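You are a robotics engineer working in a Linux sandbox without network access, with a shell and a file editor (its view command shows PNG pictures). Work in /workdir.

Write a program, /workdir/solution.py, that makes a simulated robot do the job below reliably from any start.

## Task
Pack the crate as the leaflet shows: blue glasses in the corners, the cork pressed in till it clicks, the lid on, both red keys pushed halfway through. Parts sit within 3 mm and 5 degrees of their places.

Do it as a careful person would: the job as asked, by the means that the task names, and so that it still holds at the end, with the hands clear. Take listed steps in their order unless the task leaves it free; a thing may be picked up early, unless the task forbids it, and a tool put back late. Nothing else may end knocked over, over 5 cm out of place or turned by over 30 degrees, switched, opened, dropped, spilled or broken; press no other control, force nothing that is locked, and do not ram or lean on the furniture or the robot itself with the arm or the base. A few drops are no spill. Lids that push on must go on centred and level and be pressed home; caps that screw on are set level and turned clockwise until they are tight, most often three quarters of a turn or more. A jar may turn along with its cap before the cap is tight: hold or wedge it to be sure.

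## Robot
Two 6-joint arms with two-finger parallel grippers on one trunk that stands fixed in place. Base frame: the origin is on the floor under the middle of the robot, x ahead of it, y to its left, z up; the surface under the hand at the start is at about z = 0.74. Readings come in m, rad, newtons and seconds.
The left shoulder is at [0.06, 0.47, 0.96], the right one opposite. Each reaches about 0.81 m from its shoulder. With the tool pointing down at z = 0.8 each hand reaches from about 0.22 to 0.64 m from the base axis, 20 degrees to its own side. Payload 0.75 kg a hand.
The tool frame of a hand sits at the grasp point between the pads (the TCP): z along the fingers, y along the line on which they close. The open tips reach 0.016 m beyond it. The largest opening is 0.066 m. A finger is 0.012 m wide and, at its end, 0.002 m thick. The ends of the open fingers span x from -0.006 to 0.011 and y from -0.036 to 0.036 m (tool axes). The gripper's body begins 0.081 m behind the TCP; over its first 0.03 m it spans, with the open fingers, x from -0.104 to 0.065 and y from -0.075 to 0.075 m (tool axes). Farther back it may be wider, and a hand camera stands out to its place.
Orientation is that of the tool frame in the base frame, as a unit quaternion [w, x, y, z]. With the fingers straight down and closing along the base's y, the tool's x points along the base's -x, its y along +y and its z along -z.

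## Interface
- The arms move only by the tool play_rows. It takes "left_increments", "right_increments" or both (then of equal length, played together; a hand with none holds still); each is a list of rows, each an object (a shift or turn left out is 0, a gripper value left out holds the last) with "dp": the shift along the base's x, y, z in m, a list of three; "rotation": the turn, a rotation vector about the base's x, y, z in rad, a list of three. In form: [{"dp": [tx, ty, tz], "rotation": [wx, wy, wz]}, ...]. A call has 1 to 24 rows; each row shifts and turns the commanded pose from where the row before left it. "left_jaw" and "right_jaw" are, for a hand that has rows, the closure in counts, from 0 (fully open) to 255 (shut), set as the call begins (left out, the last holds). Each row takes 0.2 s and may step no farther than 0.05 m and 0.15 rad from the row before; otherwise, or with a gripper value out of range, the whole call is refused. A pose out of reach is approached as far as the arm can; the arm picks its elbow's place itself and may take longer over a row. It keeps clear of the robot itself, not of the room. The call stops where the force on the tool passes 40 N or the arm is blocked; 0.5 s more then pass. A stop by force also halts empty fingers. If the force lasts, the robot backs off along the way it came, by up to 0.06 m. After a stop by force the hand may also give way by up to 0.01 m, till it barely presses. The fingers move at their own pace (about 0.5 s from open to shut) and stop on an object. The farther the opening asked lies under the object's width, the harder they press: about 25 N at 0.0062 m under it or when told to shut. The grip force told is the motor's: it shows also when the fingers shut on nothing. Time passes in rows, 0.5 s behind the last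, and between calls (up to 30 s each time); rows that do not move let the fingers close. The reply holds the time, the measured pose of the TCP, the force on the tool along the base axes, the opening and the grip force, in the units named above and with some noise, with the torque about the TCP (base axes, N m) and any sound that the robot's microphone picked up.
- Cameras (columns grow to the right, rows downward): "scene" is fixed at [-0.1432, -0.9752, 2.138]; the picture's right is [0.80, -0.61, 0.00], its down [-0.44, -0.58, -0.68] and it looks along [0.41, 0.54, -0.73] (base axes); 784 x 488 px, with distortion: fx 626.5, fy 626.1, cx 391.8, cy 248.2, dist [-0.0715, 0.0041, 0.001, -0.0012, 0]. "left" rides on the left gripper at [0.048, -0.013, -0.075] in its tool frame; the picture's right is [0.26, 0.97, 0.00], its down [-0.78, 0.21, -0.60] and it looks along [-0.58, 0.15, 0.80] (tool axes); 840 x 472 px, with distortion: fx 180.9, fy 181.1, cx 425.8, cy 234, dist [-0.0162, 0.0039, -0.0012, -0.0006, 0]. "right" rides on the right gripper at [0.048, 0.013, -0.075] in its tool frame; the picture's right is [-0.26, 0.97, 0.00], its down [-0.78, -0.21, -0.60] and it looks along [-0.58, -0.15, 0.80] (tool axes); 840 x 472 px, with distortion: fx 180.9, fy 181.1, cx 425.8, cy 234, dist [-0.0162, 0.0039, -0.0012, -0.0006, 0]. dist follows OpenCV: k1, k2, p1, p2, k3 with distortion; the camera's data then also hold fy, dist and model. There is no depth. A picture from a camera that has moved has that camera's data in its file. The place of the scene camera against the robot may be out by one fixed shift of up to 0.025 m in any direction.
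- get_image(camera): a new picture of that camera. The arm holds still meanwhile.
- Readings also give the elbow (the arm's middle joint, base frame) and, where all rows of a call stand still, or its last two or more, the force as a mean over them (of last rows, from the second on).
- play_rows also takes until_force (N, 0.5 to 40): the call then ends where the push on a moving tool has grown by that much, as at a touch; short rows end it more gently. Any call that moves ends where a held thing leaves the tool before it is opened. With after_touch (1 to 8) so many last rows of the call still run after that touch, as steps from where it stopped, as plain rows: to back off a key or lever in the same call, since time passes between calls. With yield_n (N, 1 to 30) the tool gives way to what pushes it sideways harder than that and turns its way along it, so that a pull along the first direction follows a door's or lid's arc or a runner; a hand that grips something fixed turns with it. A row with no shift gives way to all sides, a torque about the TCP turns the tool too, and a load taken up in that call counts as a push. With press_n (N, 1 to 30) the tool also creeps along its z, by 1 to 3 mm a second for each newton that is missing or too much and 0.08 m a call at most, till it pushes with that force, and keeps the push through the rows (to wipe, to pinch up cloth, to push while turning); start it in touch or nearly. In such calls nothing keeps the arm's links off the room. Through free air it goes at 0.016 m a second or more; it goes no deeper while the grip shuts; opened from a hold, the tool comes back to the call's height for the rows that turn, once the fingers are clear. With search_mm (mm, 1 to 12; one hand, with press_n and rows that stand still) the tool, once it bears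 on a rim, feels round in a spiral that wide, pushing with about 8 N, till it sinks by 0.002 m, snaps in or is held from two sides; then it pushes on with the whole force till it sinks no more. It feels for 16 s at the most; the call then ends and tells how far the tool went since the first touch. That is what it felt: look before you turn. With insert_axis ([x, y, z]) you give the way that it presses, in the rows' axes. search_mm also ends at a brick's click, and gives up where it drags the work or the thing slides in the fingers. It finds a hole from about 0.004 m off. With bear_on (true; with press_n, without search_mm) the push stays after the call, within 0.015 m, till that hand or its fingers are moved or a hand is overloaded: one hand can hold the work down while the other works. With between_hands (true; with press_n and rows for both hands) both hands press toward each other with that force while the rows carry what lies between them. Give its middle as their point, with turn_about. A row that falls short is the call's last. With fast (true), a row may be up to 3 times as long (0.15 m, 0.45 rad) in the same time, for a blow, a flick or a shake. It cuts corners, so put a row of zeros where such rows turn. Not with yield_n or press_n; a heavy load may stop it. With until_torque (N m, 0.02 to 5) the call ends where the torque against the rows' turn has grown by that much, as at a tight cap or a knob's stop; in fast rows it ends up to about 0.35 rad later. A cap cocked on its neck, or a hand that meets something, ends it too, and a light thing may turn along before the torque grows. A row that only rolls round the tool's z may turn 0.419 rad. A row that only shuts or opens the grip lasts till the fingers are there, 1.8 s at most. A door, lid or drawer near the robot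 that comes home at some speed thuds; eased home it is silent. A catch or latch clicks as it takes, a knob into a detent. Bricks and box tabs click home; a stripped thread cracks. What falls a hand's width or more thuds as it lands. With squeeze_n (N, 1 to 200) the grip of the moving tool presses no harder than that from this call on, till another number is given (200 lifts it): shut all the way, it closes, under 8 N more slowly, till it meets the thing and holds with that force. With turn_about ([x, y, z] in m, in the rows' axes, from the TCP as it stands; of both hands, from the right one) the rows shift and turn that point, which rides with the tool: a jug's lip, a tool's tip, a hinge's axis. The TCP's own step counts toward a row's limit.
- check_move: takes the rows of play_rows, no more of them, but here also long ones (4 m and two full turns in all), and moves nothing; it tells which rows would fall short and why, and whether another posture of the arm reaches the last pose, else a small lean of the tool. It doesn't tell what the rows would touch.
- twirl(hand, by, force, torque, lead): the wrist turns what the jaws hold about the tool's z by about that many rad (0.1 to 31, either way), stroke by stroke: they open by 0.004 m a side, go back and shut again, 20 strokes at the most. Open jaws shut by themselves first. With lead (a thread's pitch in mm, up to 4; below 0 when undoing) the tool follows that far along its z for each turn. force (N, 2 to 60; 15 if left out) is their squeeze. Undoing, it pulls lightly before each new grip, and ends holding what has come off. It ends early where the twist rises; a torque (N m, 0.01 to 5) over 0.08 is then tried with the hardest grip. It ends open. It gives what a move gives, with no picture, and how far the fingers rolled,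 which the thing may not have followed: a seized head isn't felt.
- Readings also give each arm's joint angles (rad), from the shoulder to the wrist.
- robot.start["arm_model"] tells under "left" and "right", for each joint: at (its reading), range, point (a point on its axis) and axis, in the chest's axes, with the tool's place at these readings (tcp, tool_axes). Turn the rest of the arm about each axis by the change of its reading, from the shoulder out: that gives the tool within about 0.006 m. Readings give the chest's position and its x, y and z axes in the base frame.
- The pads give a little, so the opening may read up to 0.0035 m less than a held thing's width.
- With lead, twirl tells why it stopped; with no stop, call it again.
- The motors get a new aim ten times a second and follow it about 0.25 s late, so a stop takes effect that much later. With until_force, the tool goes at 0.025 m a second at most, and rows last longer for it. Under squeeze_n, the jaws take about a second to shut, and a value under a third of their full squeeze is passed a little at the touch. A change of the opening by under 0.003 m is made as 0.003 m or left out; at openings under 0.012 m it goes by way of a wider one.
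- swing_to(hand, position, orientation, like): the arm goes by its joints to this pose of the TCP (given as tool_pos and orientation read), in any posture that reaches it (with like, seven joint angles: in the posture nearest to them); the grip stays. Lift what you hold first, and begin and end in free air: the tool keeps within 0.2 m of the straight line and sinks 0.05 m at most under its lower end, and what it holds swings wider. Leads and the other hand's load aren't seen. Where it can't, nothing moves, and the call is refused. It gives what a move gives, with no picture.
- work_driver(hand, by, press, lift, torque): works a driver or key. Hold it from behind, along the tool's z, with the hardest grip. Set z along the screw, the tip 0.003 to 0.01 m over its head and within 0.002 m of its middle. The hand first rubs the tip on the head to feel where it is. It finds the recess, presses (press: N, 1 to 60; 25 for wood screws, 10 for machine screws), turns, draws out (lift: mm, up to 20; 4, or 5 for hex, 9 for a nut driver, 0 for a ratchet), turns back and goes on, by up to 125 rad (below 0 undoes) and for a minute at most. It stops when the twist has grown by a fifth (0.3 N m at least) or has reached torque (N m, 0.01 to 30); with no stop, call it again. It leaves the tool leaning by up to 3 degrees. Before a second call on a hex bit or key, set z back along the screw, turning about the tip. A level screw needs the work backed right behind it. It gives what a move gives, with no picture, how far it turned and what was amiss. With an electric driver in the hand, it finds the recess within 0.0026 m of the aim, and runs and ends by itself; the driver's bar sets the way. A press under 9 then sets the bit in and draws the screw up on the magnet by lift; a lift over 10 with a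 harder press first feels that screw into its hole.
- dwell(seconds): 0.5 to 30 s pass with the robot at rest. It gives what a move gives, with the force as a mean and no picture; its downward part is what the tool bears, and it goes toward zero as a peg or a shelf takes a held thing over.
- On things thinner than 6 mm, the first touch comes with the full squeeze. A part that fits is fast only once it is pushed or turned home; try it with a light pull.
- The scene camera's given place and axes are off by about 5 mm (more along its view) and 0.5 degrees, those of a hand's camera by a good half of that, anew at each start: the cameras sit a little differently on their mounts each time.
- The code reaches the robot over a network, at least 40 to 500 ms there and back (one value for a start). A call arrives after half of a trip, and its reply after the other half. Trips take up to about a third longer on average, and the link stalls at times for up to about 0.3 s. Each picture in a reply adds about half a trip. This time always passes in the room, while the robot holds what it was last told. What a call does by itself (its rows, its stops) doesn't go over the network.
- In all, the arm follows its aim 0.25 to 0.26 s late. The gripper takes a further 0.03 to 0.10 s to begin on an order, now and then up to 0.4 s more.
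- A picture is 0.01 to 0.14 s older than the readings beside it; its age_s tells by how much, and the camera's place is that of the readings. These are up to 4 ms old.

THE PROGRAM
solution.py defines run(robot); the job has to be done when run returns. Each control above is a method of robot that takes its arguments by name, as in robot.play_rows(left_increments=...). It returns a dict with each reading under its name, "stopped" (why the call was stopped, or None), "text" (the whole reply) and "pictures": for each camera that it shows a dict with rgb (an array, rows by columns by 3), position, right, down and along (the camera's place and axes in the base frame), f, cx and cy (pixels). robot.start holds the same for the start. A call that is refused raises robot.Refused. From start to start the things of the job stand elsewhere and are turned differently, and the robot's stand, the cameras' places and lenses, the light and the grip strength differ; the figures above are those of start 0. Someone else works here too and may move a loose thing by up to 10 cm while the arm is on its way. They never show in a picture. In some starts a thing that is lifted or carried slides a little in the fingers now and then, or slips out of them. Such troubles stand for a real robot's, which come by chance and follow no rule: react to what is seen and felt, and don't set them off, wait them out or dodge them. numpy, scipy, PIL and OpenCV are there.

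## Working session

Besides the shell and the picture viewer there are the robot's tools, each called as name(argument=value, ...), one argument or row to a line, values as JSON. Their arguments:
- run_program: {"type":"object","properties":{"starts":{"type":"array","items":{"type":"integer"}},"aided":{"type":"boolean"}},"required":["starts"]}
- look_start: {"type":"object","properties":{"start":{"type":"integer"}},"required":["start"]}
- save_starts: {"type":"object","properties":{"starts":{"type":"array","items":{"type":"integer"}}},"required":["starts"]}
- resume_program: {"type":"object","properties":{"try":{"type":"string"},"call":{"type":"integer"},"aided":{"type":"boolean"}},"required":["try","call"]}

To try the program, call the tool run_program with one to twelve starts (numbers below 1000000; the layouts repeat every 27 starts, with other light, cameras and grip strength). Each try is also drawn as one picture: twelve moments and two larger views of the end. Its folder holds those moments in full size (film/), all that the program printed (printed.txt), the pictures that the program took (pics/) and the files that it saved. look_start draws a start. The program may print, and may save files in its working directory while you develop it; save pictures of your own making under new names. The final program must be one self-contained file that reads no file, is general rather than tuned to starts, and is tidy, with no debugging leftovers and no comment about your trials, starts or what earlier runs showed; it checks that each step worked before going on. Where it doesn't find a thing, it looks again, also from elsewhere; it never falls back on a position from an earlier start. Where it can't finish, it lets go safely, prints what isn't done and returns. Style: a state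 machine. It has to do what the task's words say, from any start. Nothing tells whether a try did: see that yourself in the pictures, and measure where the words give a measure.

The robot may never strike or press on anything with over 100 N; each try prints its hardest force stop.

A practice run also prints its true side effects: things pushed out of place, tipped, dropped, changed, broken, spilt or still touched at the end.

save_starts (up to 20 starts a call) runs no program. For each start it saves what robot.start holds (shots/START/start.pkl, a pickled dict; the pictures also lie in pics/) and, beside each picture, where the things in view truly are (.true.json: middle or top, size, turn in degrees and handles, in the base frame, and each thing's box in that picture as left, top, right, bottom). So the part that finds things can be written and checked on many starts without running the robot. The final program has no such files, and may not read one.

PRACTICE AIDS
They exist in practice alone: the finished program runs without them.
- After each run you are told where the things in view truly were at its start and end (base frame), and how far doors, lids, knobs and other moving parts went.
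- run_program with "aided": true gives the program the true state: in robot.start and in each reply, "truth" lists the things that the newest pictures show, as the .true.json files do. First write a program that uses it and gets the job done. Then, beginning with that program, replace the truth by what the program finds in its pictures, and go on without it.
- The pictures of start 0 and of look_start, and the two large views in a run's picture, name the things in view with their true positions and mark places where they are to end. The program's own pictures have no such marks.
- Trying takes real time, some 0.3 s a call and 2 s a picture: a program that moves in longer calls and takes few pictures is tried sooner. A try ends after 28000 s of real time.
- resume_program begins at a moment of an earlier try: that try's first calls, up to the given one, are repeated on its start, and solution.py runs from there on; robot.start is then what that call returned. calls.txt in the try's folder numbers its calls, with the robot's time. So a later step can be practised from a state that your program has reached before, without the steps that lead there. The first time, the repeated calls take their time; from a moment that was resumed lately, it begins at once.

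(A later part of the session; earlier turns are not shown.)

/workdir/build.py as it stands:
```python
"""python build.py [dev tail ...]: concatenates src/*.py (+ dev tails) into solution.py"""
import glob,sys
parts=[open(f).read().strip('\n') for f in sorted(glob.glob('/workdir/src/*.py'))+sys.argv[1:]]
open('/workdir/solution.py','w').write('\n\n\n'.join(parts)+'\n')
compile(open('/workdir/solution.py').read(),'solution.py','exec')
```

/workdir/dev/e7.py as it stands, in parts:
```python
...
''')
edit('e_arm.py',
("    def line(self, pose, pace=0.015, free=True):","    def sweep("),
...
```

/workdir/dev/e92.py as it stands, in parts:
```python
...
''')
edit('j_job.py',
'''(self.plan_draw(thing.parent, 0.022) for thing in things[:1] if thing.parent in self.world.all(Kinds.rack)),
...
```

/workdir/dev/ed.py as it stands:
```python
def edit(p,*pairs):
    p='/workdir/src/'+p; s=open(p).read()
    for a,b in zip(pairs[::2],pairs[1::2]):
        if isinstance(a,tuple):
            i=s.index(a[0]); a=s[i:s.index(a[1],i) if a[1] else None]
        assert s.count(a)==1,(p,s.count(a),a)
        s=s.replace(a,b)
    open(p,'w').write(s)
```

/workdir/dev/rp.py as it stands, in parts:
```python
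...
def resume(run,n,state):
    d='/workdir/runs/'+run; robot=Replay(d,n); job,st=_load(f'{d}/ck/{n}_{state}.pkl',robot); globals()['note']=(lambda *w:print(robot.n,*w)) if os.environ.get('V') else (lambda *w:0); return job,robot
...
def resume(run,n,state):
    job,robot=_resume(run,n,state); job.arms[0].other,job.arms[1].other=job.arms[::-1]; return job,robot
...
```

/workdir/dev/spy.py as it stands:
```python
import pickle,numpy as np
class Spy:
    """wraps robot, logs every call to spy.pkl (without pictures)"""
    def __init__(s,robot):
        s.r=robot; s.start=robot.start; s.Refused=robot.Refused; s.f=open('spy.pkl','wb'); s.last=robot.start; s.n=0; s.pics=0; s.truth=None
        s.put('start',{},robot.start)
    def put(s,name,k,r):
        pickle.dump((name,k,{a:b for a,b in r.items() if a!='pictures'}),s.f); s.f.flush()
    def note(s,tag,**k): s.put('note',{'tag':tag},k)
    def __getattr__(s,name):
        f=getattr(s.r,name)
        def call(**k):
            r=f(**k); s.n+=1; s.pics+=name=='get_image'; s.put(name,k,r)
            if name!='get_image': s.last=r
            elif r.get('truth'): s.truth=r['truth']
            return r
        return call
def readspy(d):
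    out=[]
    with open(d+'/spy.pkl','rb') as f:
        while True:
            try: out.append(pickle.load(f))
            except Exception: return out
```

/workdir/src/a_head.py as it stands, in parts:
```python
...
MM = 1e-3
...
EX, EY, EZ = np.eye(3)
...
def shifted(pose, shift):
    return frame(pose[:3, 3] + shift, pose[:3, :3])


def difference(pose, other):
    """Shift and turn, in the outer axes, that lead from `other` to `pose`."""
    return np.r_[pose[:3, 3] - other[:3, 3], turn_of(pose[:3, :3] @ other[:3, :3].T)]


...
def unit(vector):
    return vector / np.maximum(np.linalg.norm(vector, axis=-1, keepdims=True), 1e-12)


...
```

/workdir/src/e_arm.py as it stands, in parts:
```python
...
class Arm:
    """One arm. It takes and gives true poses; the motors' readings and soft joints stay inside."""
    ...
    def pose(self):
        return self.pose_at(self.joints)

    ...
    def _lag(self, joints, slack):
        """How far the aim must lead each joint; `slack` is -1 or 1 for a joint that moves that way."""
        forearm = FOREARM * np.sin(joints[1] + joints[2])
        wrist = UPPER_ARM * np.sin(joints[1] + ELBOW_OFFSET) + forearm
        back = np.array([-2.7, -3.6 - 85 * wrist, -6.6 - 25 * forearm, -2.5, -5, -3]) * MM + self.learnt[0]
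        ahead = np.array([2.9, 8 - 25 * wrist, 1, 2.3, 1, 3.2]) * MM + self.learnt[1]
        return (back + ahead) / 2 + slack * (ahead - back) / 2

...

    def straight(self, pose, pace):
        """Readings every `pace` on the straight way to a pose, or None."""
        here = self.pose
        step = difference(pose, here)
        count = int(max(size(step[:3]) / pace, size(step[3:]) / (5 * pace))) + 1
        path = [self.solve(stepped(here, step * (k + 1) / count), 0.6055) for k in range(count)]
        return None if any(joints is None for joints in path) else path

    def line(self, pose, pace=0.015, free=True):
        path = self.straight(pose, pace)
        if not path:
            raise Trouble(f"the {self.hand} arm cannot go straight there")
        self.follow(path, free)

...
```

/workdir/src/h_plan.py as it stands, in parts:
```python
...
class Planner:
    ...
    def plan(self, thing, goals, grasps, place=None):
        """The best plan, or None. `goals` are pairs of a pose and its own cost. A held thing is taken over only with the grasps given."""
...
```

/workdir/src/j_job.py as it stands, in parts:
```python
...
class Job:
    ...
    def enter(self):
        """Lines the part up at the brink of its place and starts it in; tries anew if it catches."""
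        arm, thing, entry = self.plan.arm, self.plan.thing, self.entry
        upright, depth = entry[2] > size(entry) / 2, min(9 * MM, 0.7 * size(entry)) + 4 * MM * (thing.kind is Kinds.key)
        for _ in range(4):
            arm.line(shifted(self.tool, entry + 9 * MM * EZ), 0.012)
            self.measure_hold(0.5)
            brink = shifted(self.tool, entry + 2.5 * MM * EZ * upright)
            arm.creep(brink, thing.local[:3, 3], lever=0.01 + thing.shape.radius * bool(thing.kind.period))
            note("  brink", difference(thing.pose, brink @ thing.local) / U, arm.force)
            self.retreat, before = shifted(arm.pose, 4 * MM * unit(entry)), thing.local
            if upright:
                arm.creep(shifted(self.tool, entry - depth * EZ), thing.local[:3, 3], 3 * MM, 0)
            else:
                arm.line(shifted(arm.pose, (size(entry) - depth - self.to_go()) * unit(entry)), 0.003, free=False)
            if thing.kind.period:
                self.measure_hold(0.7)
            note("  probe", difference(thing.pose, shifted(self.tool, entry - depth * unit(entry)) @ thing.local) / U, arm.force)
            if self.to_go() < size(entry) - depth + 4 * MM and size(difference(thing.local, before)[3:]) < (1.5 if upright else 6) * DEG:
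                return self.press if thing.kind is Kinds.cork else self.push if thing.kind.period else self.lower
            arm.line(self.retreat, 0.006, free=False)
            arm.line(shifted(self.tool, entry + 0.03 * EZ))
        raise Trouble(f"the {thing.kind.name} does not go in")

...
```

```bash
cd /workdir/dev && cat > k1.py <<'EOF'
from rp import *
import sys
np.set_printoptions(precision=1,suppress=True,linewidth=200,formatter={'float':lambda x:'%5.1f'%x})
run=sys.argv[1]
send=Arm._send
def s2(self,aims,**o):
    j0,p0=self.joints,self.pose; send(self,aims,**o)
    print(self.robot.n,len(aims),'dj',(self.joints-j0)/MM,'lead',(self.aim-self.joints)/MM,'model',self._lag(self.joints,self.slack)/MM,'slack',self.slack[:3],'dp',(self.pose[:3,3]-p0[:3,3])/MM)
Arm._send=s2
for n in map(int,sys.argv[2:]):
    job,robot=resume(run,n,'enter')
    for g in [job.plan.grasp]: pass
    try: job.enter()
    except Exception as e: print(repr(e))
    a=job.plan.arm; print('band',a._lag(a.joints,-1)/MM,a._lag(a.joints,1)/MM)
EOF
cp ../src/h_plan.py /tmp/h.py; ls ../runs/021_start130/ck | grep enter | sort -n | tail -3; python k1.py 021_start130 646 2>&1 | head -14;  python k1.py 021_start130 704
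```

```text
581_enter.pkl
646_enter.pkl
704_enter.pkl
647 5 dj [  6.7  40.5  52.5 -10.1 -80.8  11.0] lead [  3.3 -12.3  10.9  -1.0 -16.1  -2.1] model [  2.9  -6.6   1.0  -2.5  -5.0   3.2] slack [  1.0   1.0   1.0] dp [  0.3   2.0 -36.7]
650 3 dj [  1.2   2.4   7.6   0.5 -13.7  -7.0] lead [  2.1 -11.7   6.4  -0.8 -10.5   2.5] model [  2.9  -6.6   1.0  -2.5  -5.0   3.2] slack [  1.0   1.0   1.0] dp [  0.7   0.1  -3.6]
651 3 dj [  1.0   1.8   6.5  -4.4 -11.3   1.0] lead [  1.1 -10.5   3.0   2.4  -6.4   3.5] model [  2.9  -6.6   1.0  -2.5  -5.0   3.2] slack [  1.0   1.0   1.0] dp [ -0.3  -0.3  -3.0]
652 3 dj [  0.2   2.5   0.6   0.0  -0.3   7.0] lead [  0.9 -11.4   3.8   2.4  -9.8  -1.3] model [  2.9  -6.6   1.0  -2.5  -5.0   3.2] slack [  1.0   1.0   1.0] dp [ -0.1   0.4  -1.4]
653 8 dj [  6.0 -49.3  70.9   0.4 -41.0   6.0] lead [  7.1 -40.7   5.1   6.7  -1.2   2.1] model [  2.9 -48.1   1.0   0.2  -5.0   3.2] slack [  1.0  -1.0   1.0] dp [ -1.1   8.0   5.2]
656 6 dj [ -5.8  64.8 -98.5   4.7  51.9 -13.0] lead [ -3.3  -7.1 -11.3  -0.6   3.2   0.5] model [ -2.7  -6.7 -13.8  -1.1   1.0  -3.0] slack [ -1.0   1.0  -1.0] dp [  4.1 -11.0  -5.6]
657 6 dj [  8.7 -60.8   6.7 -16.8  55.4  20.0] lead [  0.4 -51.8  11.4  -0.1  -6.2  -3.6] model [  2.9 -48.8   1.0  -2.5   1.0   3.2] slack [  1.0  -1.0   1.0] dp [ -2.6   6.9  30.3]
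658 5 dj [ -3.7  23.4  30.9   1.7 -51.3 -18.0] lead [ -3.3 -11.0  13.0   3.6 -16.5  -2.8] model [ -2.7  -6.5   1.0   0.5  -5.0  -3.0] slack [ -1.0   1.0   1.0] dp [ -1.6  -0.4 -21.3]
661 3 dj [ -0.5   1.7  14.5   5.6 -16.7  -2.0] lead [ -2.8  -9.8   1.7   1.4  -5.6   3.3] model [ -2.7  -6.5   1.0   0.5  -5.0  -3.0] slack [ -1.0   1.0   1.0] dp [  0.2   1.3  -5.0]
662 3 dj [ -1.6   3.1   1.7   2.3  -7.1  -1.0] lead [ -1.2  -9.8   3.0   0.1  -7.0   8.1] model [ -2.7  -6.5   1.0   0.5  -5.0  -3.0] slack [ -1.0   1.0   1.0] dp [ -0.0  -0.7  -2.2]
663 3 dj [ -0.1   3.5   2.4   0.8  -5.7   3.0] lead [ -1.1 -11.0   2.7   1.2  -6.4   7.9] model [ -2.7  -6.5   1.0   0.5  -5.0  -3.0] slack [ -1.0   1.0   1.0] dp [  0.1  -0.0  -2.5]
664 8 dj [  7.9 -48.4  69.1   1.6 -37.4  18.0] lead [  8.7 -43.5   8.9   3.9  -4.2   3.2] model [  2.9 -49.0   1.0   2.3  -5.0   3.2] slack [  1.0  -1.0   1.0] dp [ -0.4   9.0   5.3]
667 6 dj [ -6.4  62.3 -95.4   0.3  45.3 -18.0] lead [ -3.7  -6.0 -11.3  -1.5   5.1  -5.8] model [ -2.7  -6.6 -13.7  -0.4   1.0  -3.0] slack [ -1.0   1.0  -1.0] dp [  3.7 -12.4  -5.3]
668 6 dj [  9.0 -67.1  14.5 -17.8  54.0  11.0] lead [  3.8 -44.9  -0.2  -4.6   5.3   5.9] model [  2.9 -49.5   1.0  -2.5   1.0   3.2] slack [  1.0  -1.0   1.0] dp [ -3.4   8.0  31.1]
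705 6 dj [ -0.3  -2.0 113.3   5.9 -143.6  -8.0] lead [ -1.9  -7.6   4.4   1.1  -8.8  -3.0] model [ -1.4  -7.3   1.0   2.3  -5.0  -3.0] slack [ -0.5   1.0   1.0] dp [ -1.0   3.3 -32.5]
708 3 dj [ -0.9   5.3   1.9   1.5  -3.8  -7.0] lead [ -1.0  -9.7   5.6   0.1  -9.4   5.4] model [ -1.4  -7.3   1.0   2.3  -5.0  -3.0] slack [ -0.5   1.0   1.0] dp [ -0.3   0.2  -3.1]
709 3 dj [  0.3   3.3   3.7   2.1  -6.6   1.0] lead [ -1.3  -9.8   4.8  -1.2  -8.2   8.6] model [ -1.4  -7.3   1.0   2.3  -5.0  -3.0] slack [ -0.5   1.0   1.0] dp [  0.4   0.4  -2.7]
710 3 dj [  0.3   2.4   4.2  -1.9  -8.8   7.0] lead [ -1.6  -8.9   3.5  -0.1  -5.1   5.3] model [ -1.4  -7.3   1.0   2.3  -5.0  -3.0] slack [ -0.5   1.0   1.0] dp [ -0.1  -0.3  -2.5]
711 3 dj [ -0.2   2.9   1.5   1.9  -2.3  -1.0] lead [ -1.5  -9.7   3.8  -2.1  -5.5   6.5] model [ -1.4  -7.3   1.0   2.3  -5.0  -3.0] slack [ -0.5   1.0   1.0] dp [  0.1   0.4  -1.8]
712 8 dj [ 13.0 -34.6  62.6  -0.4 -28.0  13.0] lead [  2.7 -48.8   8.0   0.8  -9.2   8.0] model [  2.9 -44.8   1.0   2.3  -5.0   3.2] slack [  1.0  -1.0   1.0] dp [ -0.0  11.9   0.2]
band [ -2.7 -44.8 -13.5  -2.5  -5.0  -3.0] [  2.9  -7.0   1.0   2.3   1.0   3.2]
```

```bash
cd /workdir/dev && cat > e94.py <<'EOF'
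from ed import edit
edit('e_arm.py',
'''    def straight(self, pose, pace):
        """Readings every `pace` on the straight way to a pose, or None."""
        here = self.pose
        step = difference(pose, here)
''','''    def straight(self, pose, pace, sag=0.0):
        """Readings every `pace` on the straight way to a pose, or None. `sag` lowers all of it, to bear on what lies beneath."""
        here, step = shifted(self.pose, -sag * EZ), difference(pose, self.pose)
''',
'''    def line(self, pose, pace=0.015, free=True):
        path = self.straight(pose, pace)''','''    def line(self, pose, pace=0.015, free=True, sag=0.0):
        path = self.straight(pose, pace, sag)''')
edit('j_job.py',
'''        for _ in range(4):
            arm.line(shifted(self.tool, entry + 9 * MM * EZ), 0.012)''','''        for attempt in range(1, 5):
            arm.line(shifted(self.tool, entry + 9 * MM * EZ), 0.012)''',
'''* unit(entry)), 0.003, free=False)
            if thing.kind.period:''','''* unit(entry)), 0.003, free=False, sag=2 * MM * attempt)
            if thing.kind.period:''')
EOF
python e94.py; cd ..; tail -n 12 runs/021_start160/log.txt | cut -c1-160; cat src/a_head.py src/f_calib.py
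```

```text
 604 152 1074   compare 67/90 74/223 76/23 76/213 [0.0 -0.1 -0.1 -0.1 -0.1 0.1] [-0.8 -0.4 1.0 -0.2 -0.4 -0.0] [0.4 -0.9 -0.0 -0.2 -0.5 -0.0]
 607 152 1079   brink [-0.2 0.0 0.1 -0.2 -0.1 0.1] [-0.8 1.8 1.6]
 610 154 1081   compare 75/44 75/233 82/13 76/199 [-0.0 -0.0 0.0 -0.1 0.0 0.1] [-0.4 0.8 0.8 -0.1 -0.3 -0.0] [0.7 0.1 0.0 -0.1 -0.4 -0.3]
 610 154 1081   probe [0.4 -0.8 0.8 -0.4 -0.5 -0.2] [2.4 -4.7 -2.3]
 613 156 1084   compare 72/75 68/256 74/14 75/196 [0.1 0.0 0.0 0.1 0.8 -0.2] [-0.1 -0.0 1.0 -0.2 -0.2 0.1] [0.8 0.2 0.1 -0.3 -0.3 0.0]
 613 156 1084   pushed [-0.0 0.1 0.5 0.8 0.2 0.3] [1.7 -4.4 -0.2]
 613 156 1084   seated [-0.0 0.1 0.5 0.8 0.2 0.3] [1.7 -4.4 -0.2] 10.9
 617 158 1088   compare 70/75 68/256 70/24 77/211 [0.2 0.3 0.2 0.0 -0.7 0.3] [-0.1 0.3 0.5 -0.2 0.0 -0.1] [1.0 -0.1 -0.2 -0.2 -0.1 -0.1]
 617 158 1088   check0 key True [-0.2 0.4 0.0 0.2 -0.8 0.3]
 617 158 1088   check key True [-0.2 0.4 0.0 0.2 -0.8 0.3]
 617 158 1088   TRUE red lid key [0.6 94.0 98.0] yaw 0.0 tilt 0 crate [-1.0 0.5 0.0]
 620 158 1099 END cpu 77.375059025 MB 320
"""Packs the crate of the cordial set as its leaflet shows."""
from collections import namedtuple
from copy import copy
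from functools import cached_property, lru_cache
from itertools import chain, product

import cv2
import numpy as np
from scipy.optimize import least_squares
from scipy.spatial import ConvexHull, cKDTree
from scipy.spatial.transform import Rotation

MM = 1e-3
DEG = np.pi / 180
TABLE = 0.74
HANDS = ("left", "right")
EX, EY, EZ = np.eye(3)


class Trouble(Exception):
    """A step did not work; the state machine decides what follows."""


# ---------------------------------------------------------------- geometry


def turn(vector):
    """Rotation matrix of a rotation vector."""
    return cv2.Rodrigues(np.asarray(vector, float))[0]


def turn_of(matrix):
    """Rotation vector of a rotation matrix."""
    return Rotation.from_matrix(matrix[:3, :3]).as_rotvec()


def frame(position=(0, 0, 0), rotation=None):
    pose = np.eye(4)
    pose[:3, 3] = position
    if rotation is not None:
        pose[:3, :3] = rotation
    return pose


def flat(x, y, z=TABLE, yaw=0.0):
    """Pose of an upright thing."""
    return frame((x, y, z), turn(yaw * EZ))


def inverse(pose):
    back = pose[:3, :3].T
    return frame(-back @ pose[:3, 3], back)


def apply(pose, points):
    return np.asarray(points) @ pose[:3, :3].T + pose[:3, 3]


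def nudge(step):
    """Pose of six numbers: a shift and a rotation vector."""
    return frame(step[:3], turn(step[3:6]))


def shifted(pose, shift):
    return frame(pose[:3, 3] + shift, pose[:3, :3])


def difference(pose, other):
    """Shift and turn, in the outer axes, that lead from `other` to `pose`."""
    return np.r_[pose[:3, 3] - other[:3, 3], turn_of(pose[:3, :3] @ other[:3, :3].T)]


def stepped(pose, step):
    """The pose after a shift and a turn about its own origin, in the outer axes."""
    return frame(pose[:3, 3] + step[:3], turn(step[3:6]) @ pose[:3, :3])


def yaw_of(pose):
    return np.arctan2(pose[1, 0], pose[0, 0])


def tilt_of(pose):
    return np.arccos(np.clip(pose[2, 2], -1, 1))


def wrap(angle, period=2 * np.pi):
    return (angle + period / 2) % period - period / 2


def unit(vector):
    return vector / np.maximum(np.linalg.norm(vector, axis=-1, keepdims=True), 1e-12)


def size(vector):
    return float(np.linalg.norm(vector))
# ---------------------------------------------------------------- calibration

Sighting = namedtuple("Sighting", "arm joints seen root landmark")


def refit(sights, spread, starts, reaches=(6, 3, 2.5)):
    """The best edge fit of a hunt's sights from several starting points."""
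    def scene(x):
        return [(view, shape, outer @ nudge(x) @ inner, others) for view, shape, outer, inner, others in sights]
    fits = [Fit(scene, spread, start).refine(reaches[:-1]) for start in starts]
    return max(fits, key=lambda fit: fit.support).refine(reaches[-1:])


def measure_mount(arm, views):
    """Finds where the camera truly sits on the gripper, from the fingers in its pictures."""
    shape = marked_fingers(arm.opening)
    for view in views:
        view.screens = []
    sights = [(view, shape, inverse(arm.mount), np.eye(4), ()) for view in views]
    spread = np.r_[[3 * MM] * 3, [0.25 * DEG] * 3]
    fit = refit(sights, spread, hunt(sights, spread)[[0, 4, 12]])
    if fit.support > 0.45:
        lopsided = np.array([0.25 * MM, -0.35 * MM * arm.side, 0, -0.05 * DEG * arm.side, -0.2 * DEG, 0])
        arm.mount = nudge(lopsided) @ inverse(nudge(fit.x)) @ arm.mount
    return fit


class Calibration:
    """Finds both arms' joint offsets from their pictures of things that stand level and still."""

    SPREAD = np.r_[np.array([1, 1, 1, 4, 4, 4]) * DEG, [10 * MM] * 3]

    def __init__(self, arms):
        self.arms, self.sightings, self.landmarks = arms, [], []

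    def locate(self, view, shape, pose, spread, tint=None, others=()):
        """A sighting's numbers: the shape's pose in the camera's axes, and the root of its weight."""
        pivot = inverse(view.arm.mount)
        sights = [(view, shape, pivot, inverse(view.pose @ pivot) @ pose, others)]
        fit = refit(sights, 2 * spread + np.r_[[4 * MM] * 3, [2 * DEG] * 3], hunt(sights, spread, tint)[[0, 8]])
        floor = np.diag(np.r_[[0.4 * MM] * 3, [0.1 * DEG] * 3] ** 2)
        root = np.linalg.cholesky(np.linalg.inv(fit.covariance + floor)).T
        return nudge(fit.x) @ sights[0][3], root, fit

    def add(self, view, seen, root):
        """Enters a sighting of the newest landmark."""
        self.sightings.append(Sighting(view.arm, view.joints, seen, root, len(self.landmarks) - 1))
        self.solve()

    def solve(self):
        arms = list(self.arms)

        def places(x):
            return [stepped(pose, [*step[:2], 0, 0, 0, step[2]]) for pose, step in zip(self.landmarks, x[18:].reshape(-1, 3))]

        def misses(x):
            poses = places(x)
            errors = {arm: x[9 * k:9 * k + 9] for k, arm in enumerate(arms)}
            gaps = [s.root @ difference(inverse(s.arm.pose_at(s.joints, errors[s.arm])) @ poses[s.landmark] @ inverse(s.seen), np.eye(4))
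                    for s in self.sightings]
            return np.r_[np.ravel(gaps), x[:18] / np.tile(self.SPREAD, 2), x[18:]]

        start = np.r_[arms[0].errors, arms[1].errors, np.zeros(3 * len(self.landmarks))]
        result = least_squares(misses, start, x_scale=0.01, loss="soft_l1", f_scale=2.0, max_nfev=15)
        self.landmarks = places(result.x)
        for k, arm in enumerate(arms):
            arm.errors = result.x[9 * k:9 * k + 9]
```

View /workdir/runs/021_start160/film.png

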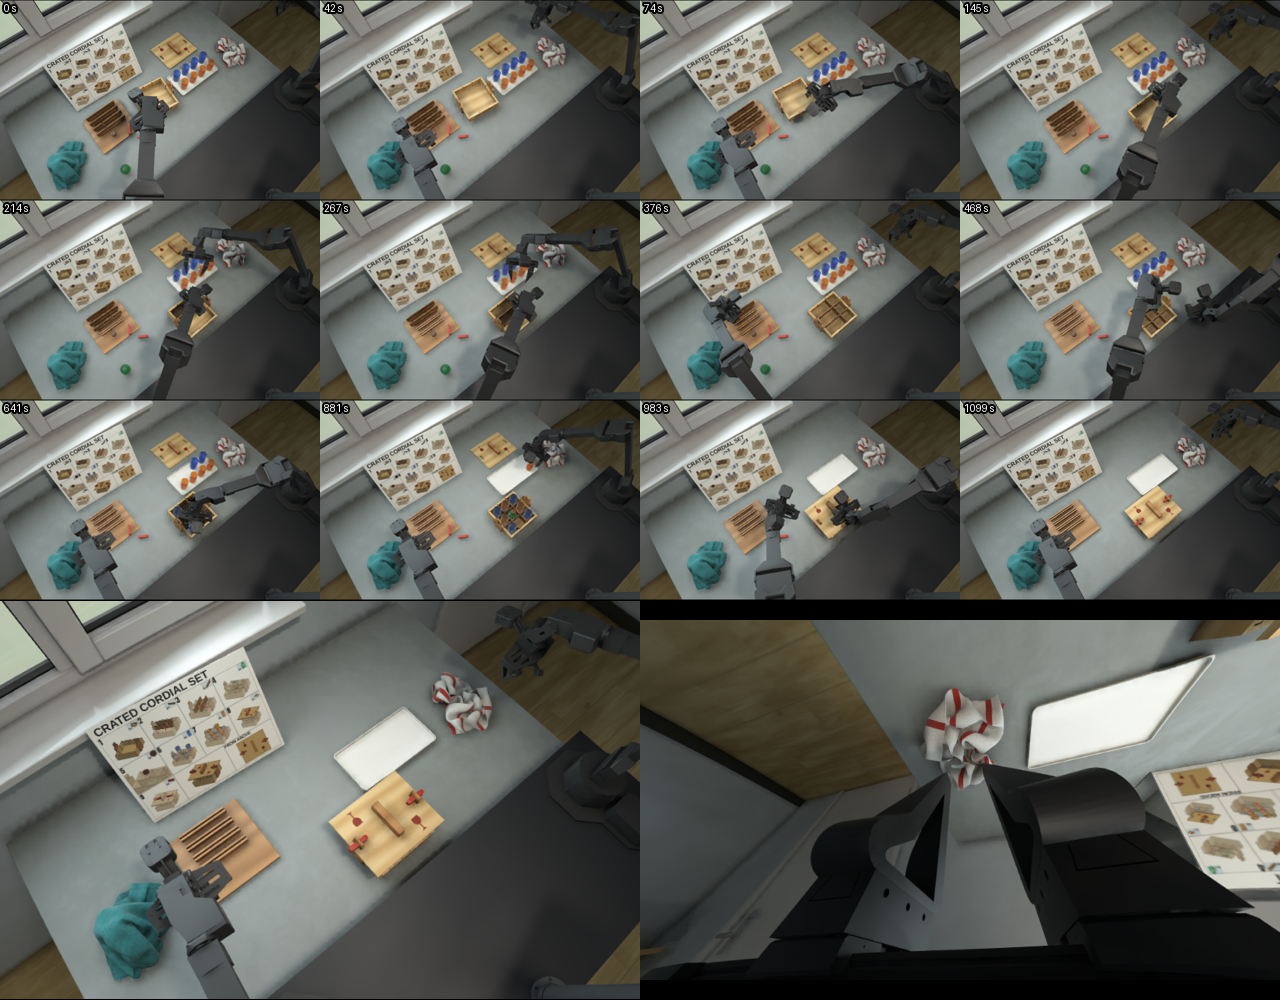

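```bash
cd /workdir; grep -H "left the tool\|slipped" runs/0*/log.txt | cut -c1-150; ls runs | cut -c1-3 | sort | uniq -c
```

```text
runs/017_start43/log.txt: 425 112 1075 trouble: the right arm was stopped: stopped in row 4 (right hand): the held thing left the tool; the commanded 
runs/017_start43/log.txt: 592 145 1494 trouble: the right arm was stopped: stopped in row 7 (right hand): the held thing left the tool; the commanded 
runs/017_start43/log.txt: 726 172 1807 trouble: the right arm was stopped: stopped in row 11 (right hand): the held thing left the tool; the commanded
runs/017_start46/log.txt: 178  49  476 trouble: the left arm was stopped: stopped in row 17 (left hand): the held thing left the tool; the commanded p
runs/017_start51/log.txt: 399  99  953 trouble: the right arm was stopped: stopped in row 7 (right hand): the held thing left the tool; the commanded 
runs/017_start51/log.txt: 418 103  990 trouble: the right arm was stopped: stopped in row 7 (right hand): the held thing left the tool; the commanded 
runs/018_start61/log.txt:  53  19  138 trouble: the left arm was stopped: stopped in row 11 (left hand): the held thing left the tool; the commanded p
runs/019_start54/log.txt: 589 151 1001 trouble: the left arm was stopped: stopped in row 5 (left hand): the held thing left the tool; the commanded po
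runs/019_start54/log.txt: 683 173 1173 trouble: the right arm was stopped: stopped in row 5 (right hand): the held thing left the tool; the commanded 
runs/019_start66/log.txt: 659 186 1477 trouble: the right arm was stopped: stopped in row 5 (right hand): the held thing left the tool; the commanded 
runs/019_start67/log.txt:  50  19  128 trouble: the left arm was stopped: stopped in row 7 (left hand): the held thing left the tool; the commanded po
runs/019_start67/log.txt: 717 167 1241 trouble: the left arm was stopped: stopped in row 11 (left hand): the held thing left the tool; the commanded p
runs/019_start71/log.txt: 281  76  525 trouble: the left arm was stopped: stopped in row 14 (left hand): the held thing left the tool; the commanded p
runs/021_start133/log.txt: 637 156 1339 trouble: the right arm was stopped: stopped in row 7 (right hand): the held thing left the tool; the commanded
      1 002
      1 004
      1 005
      3 006
      2 007
      6 008
      2 009
     12 017
      4 018
     11 019
     11 020
     11 021
```

```bash
cd /workdir && for f in runs/017_start43 runs/017_start46 runs/017_start51 runs/018_start61 runs/019_start54 runs/019_start66 runs/019_start67 runs/019_start71; do echo "== $f"; grep -v "compare\|track\|short\|watcher" $f/log.txt | grep -B2 -A2 "left the tool" | cut -c1-130; done
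```

```text
== runs/017_start43
 414 110 1050 take orange glass right 2.0 [478.0 -82.4 777.0] lean 20 stretch 0.526 to [305.9 52.3 747.5]
 423 112 1071   shut [0.1 0.8 1.2 -0.0 -0.0 0.2] opening 40.6
 425 112 1075 trouble: the right arm was stopped: stopped in row 4 (right hand): the held thing left the tool; the commanded pose 
 440 116 1116 found orange glass 0.61 0.93 [478.8 -71.3 778.1] 1
 440 116 1116 take orange glass right 1.9 [478.8 -71.3 778.1] lean 19 stretch 0.532 to [307.7 46.5 746.4]
--
 581 143 1469 take orange glass right 4.9 [338.2 -212.6 773.8] lean 1 stretch 0.388 to [306.9 -57.5 747.5]
 591 145 1491   shut [-0.7 -0.2 0.8 -0.1 -0.4 0.2] opening 40.2
 592 145 1494 trouble: the right arm was stopped: stopped in row 7 (right hand): the held thing left the tool; the commanded pose 
 615 153 1551 found orange glass 0.54 0.92 [337.6 -210.0 774.4] 1
 615 153 1551 found key 0.77 0.99 [334.1 253.4 746.3] 1
--
 712 170 1770 take blue glass right 0.6 [250.6 -59.2 781.7] lean 11 stretch 0.445 to [253.5 -57.4 747.5]
 725 172 1804   shut [-0.1 0.1 0.7 0.3 0.0 -0.1] opening 39.4
 726 172 1807 trouble: the right arm was stopped: stopped in row 11 (right hand): the held thing left the tool; the commanded pose
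 742 176 1852 found blue glass 0.6 0.64 [248.9 -62.1 782.3] 1
 742 176 1852 take blue glass right 0.5 [248.9 -62.1 782.3] lean 11 stretch 0.442 to [253.6 -57.8 746.8]
== runs/017_start46
 163  47  440 take divider with its slots down left 6.2 [599.1 303.2 768.2] lean 30 stretch 0.539 to [312.6 -29.2 747.5]
 174  49  466   shut [-0.3 1.1 1.1 -0.2 0.0 0.2] opening 1.8
 178  49  476 trouble: the left arm was stopped: stopped in row 17 (left hand): the held thing left the tool; the commanded pose i
 184  51  494 refind crate [32.3 26.1 28.2 25.0 27.4] [624.0 -169.6 736.5]
 190  53  516 trouble: the divider with its slots down does not show in the fingers
== runs/017_start51
 385  97  919 take blue glass right 0.4 [593.1 -188.5 778.8] lean 20 stretch 0.547 to [369.1 52.6 747.5]
 397  99  948   shut [0.7 0.6 0.3 0.0 0.0 0.2] opening 40.3
 399  99  953 trouble: the right arm was stopped: stopped in row 7 (right hand): the held thing left the tool; the commanded pose 
 407 101  966 take blue glass right 0.4 [592.5 -254.2 779.5] lean 21 stretch 0.54 to [367.9 54.6 748.3]
 416 103  986   shut [0.4 0.8 0.1 -0.3 0.1 0.1] opening 40.1
 418 103  990 trouble: the right arm was stopped: stopped in row 7 (right hand): the held thing left the tool; the commanded pose 
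 440 111 1040 found key 0.73 0.99 [330.1 -199.2 746.3] 2
 440 111 1040 take blue glass right 0.4 [592.3 -320.3 778.4] lean 20 stretch 0.512 to [368.0 53.0 747.2]
== runs/018_start61
  39  17   90 take key left 2.3 [325.8 82.9 746.3] lean 4 stretch 0.477 to [270.0 200.0 748.0]
  49  19  126   shut [0.6 0.3 -0.4 -0.3 -0.4 0.2] opening 53.0 [-0.6 0.5 4.2]
  53  19  138 trouble: the left arm was stopped: stopped in row 11 (left hand): the held thing left the tool; the commanded pose i
  68  23  169 found key 0.67 0.9 [269.7 197.5 747.2] 1
  68  23  169 found orange glass 0.48 0.64 [429.3 -55.4 824.4] 146
== runs/019_start54
 573 149  969 take orange glass left 10.5 [323.2 -60.8 782.7] lean 20 stretch 0.578 to [322.2 -58.7 747.5]
 586 151  995   shut [0.2 0.4 -0.2 0.1 -0.9 -0.2] opening 39.9 [-1.3 1.5 4.1]
 589 151 1001 trouble: the left arm was stopped: stopped in row 5 (left hand): the held thing left the tool; the commanded pose is
 601 155 1026 found orange glass 0.58 0.65 [314.7 -51.0 783.8] 0
 601 155 1026 take orange glass left 10.0 [314.7 -51.0 783.8] lean 20 stretch 0.565 to [319.8 -56.7 749.0]
--
 668 171 1141 take lid right 4.6 [731.7 -226.8 755.9] lean 45 stretch 0.584 to [320.2 -1.6 821.0]
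 681 173 1170   shut [-1.1 -1.0 -0.9 -0.3 -0.0 0.6] opening 19.6 [-1.4 -0.4 3.9]
 683 173 1173 trouble: the right arm was stopped: stopped in row 5 (right hand): the held thing left the tool; the commanded pose 
 692 175 1188 found lid 0.65 0.98 [722.7 -227.8 760.3] 1
 692 175 1188 take lid right 3.5 [722.7 -227.8 760.3] lean 40 stretch 0.588 to [320.2 -1.6 821.0]
== runs/019_start66
 648 184 1455 take orange glass right 9.9 [310.0 50.9 781.6] lean 21 stretch 0.563 to [319.3 54.0 747.5]
 657 186 1472   shut [0.1 0.4 1.2 0.2 0.6 0.1] opening 40.5 [1.2 0.5 7.5]
 659 186 1477 trouble: the right arm was stopped: stopped in row 5 (right hand): the held thing left the tool; the commanded pose 
 673 190 1515 found orange glass 0.64 0.53 [312.2 49.3 784.1] 1
 673 190 1515 take orange glass right 7.0 [312.2 49.3 784.1] lean 21 stretch 0.564 to [318.5 55.0 748.3]
== runs/019_start67
  39  17   86 take key left 2.2 [380.7 116.9 746.2] lean 5 stretch 0.484 to [330.0 200.0 748.0]
  48  19  124   shut [-0.4 -1.2 -1.2 0.0 0.3 -0.1] opening 52.9 [-2.0 2.0 1.7]
  50  19  128 trouble: the left arm was stopped: stopped in row 7 (left hand): the held thing left the tool; the commanded pose is
  62  23  154 found key 0.72 0.98 [377.6 116.6 747.6] 1
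  62  23  154 take key left 2.2 [377.6 116.6 747.6] lean 4 stretch 0.486 to [330.0 200.0 748.0]
--
 706 165 1223 take orange glass left 14.0 [317.6 -58.2 781.7] lean 30 stretch 0.59 to [314.5 -57.9 747.5]
 716 167 1238   shut [-0.3 -0.2 -1.5 -0.3 -0.1 0.2] opening 40.2 [4.4 -2.7 5.6]
 717 167 1241 trouble: the left arm was stopped: stopped in row 11 (left hand): the held thing left the tool; the commanded pose i
 731 171 1268 found orange glass 0.6 0.52 [316.5 -57.3 781.3] 1
 731 171 1268 take orange glass left 8.1 [316.5 -57.3 781.3] lean 19 stretch 0.526 to [314.5 -58.7 746.8]
== runs/019_start71
 265  74  492 take cork left 5.1 [285.8 405.4 749.5] lean 21 stretch 0.305 to [318.7 2.4 796.7]
 277  76  516   shut [0.4 0.7 0.3 -0.1 0.2 0.3] opening 24.0 [0.2 -0.7 1.4]
 281  76  525 trouble: the left arm was stopped: stopped in row 14 (left hand): the held thing left the tool; the commanded pose i
 293  80  552 found cork 0.69 0.8 [447.9 123.1 749.6] 178
 293  80  552 trouble: the cork is out of reach
```

```bash
cd /workdir && cat > dev/mode.py <<'EOF'
def setup(job):
    g=globals(); g['job']=job
    g['SPEC']={170:([4,5],[('cork',1,3,.5)]),171:([4,5],[('cork',1,3,.95),('cork',3,2,1)]),172:([4,5],[('flask',1,3,.3)]),
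      173:([0,1],[('divider',1,3,.35)]),174:([0,1,2],[('divider',3,3,.8)]),175:([0,1],[('divider',2,3,.95)]),176:([0,1],[('divider',1,2,1)]),
      177:([14,15],[('lid',1,3,.5),('key',1,3,.9)]),178:([6],[('blue',1,3,.2)]),179:([14,15],[('lid',1,3,.9)]),161:([14,15,16],[])}
    exec(open('/workdir/dev/inject.py').read(),g)
EOF
grep -n "globals()\['note'\]=note" dev/x3.py; python build.py dev/x3.py
```

```text
29:    globals()['note']=note; os.makedirs('ck',exist_ok=True)
```

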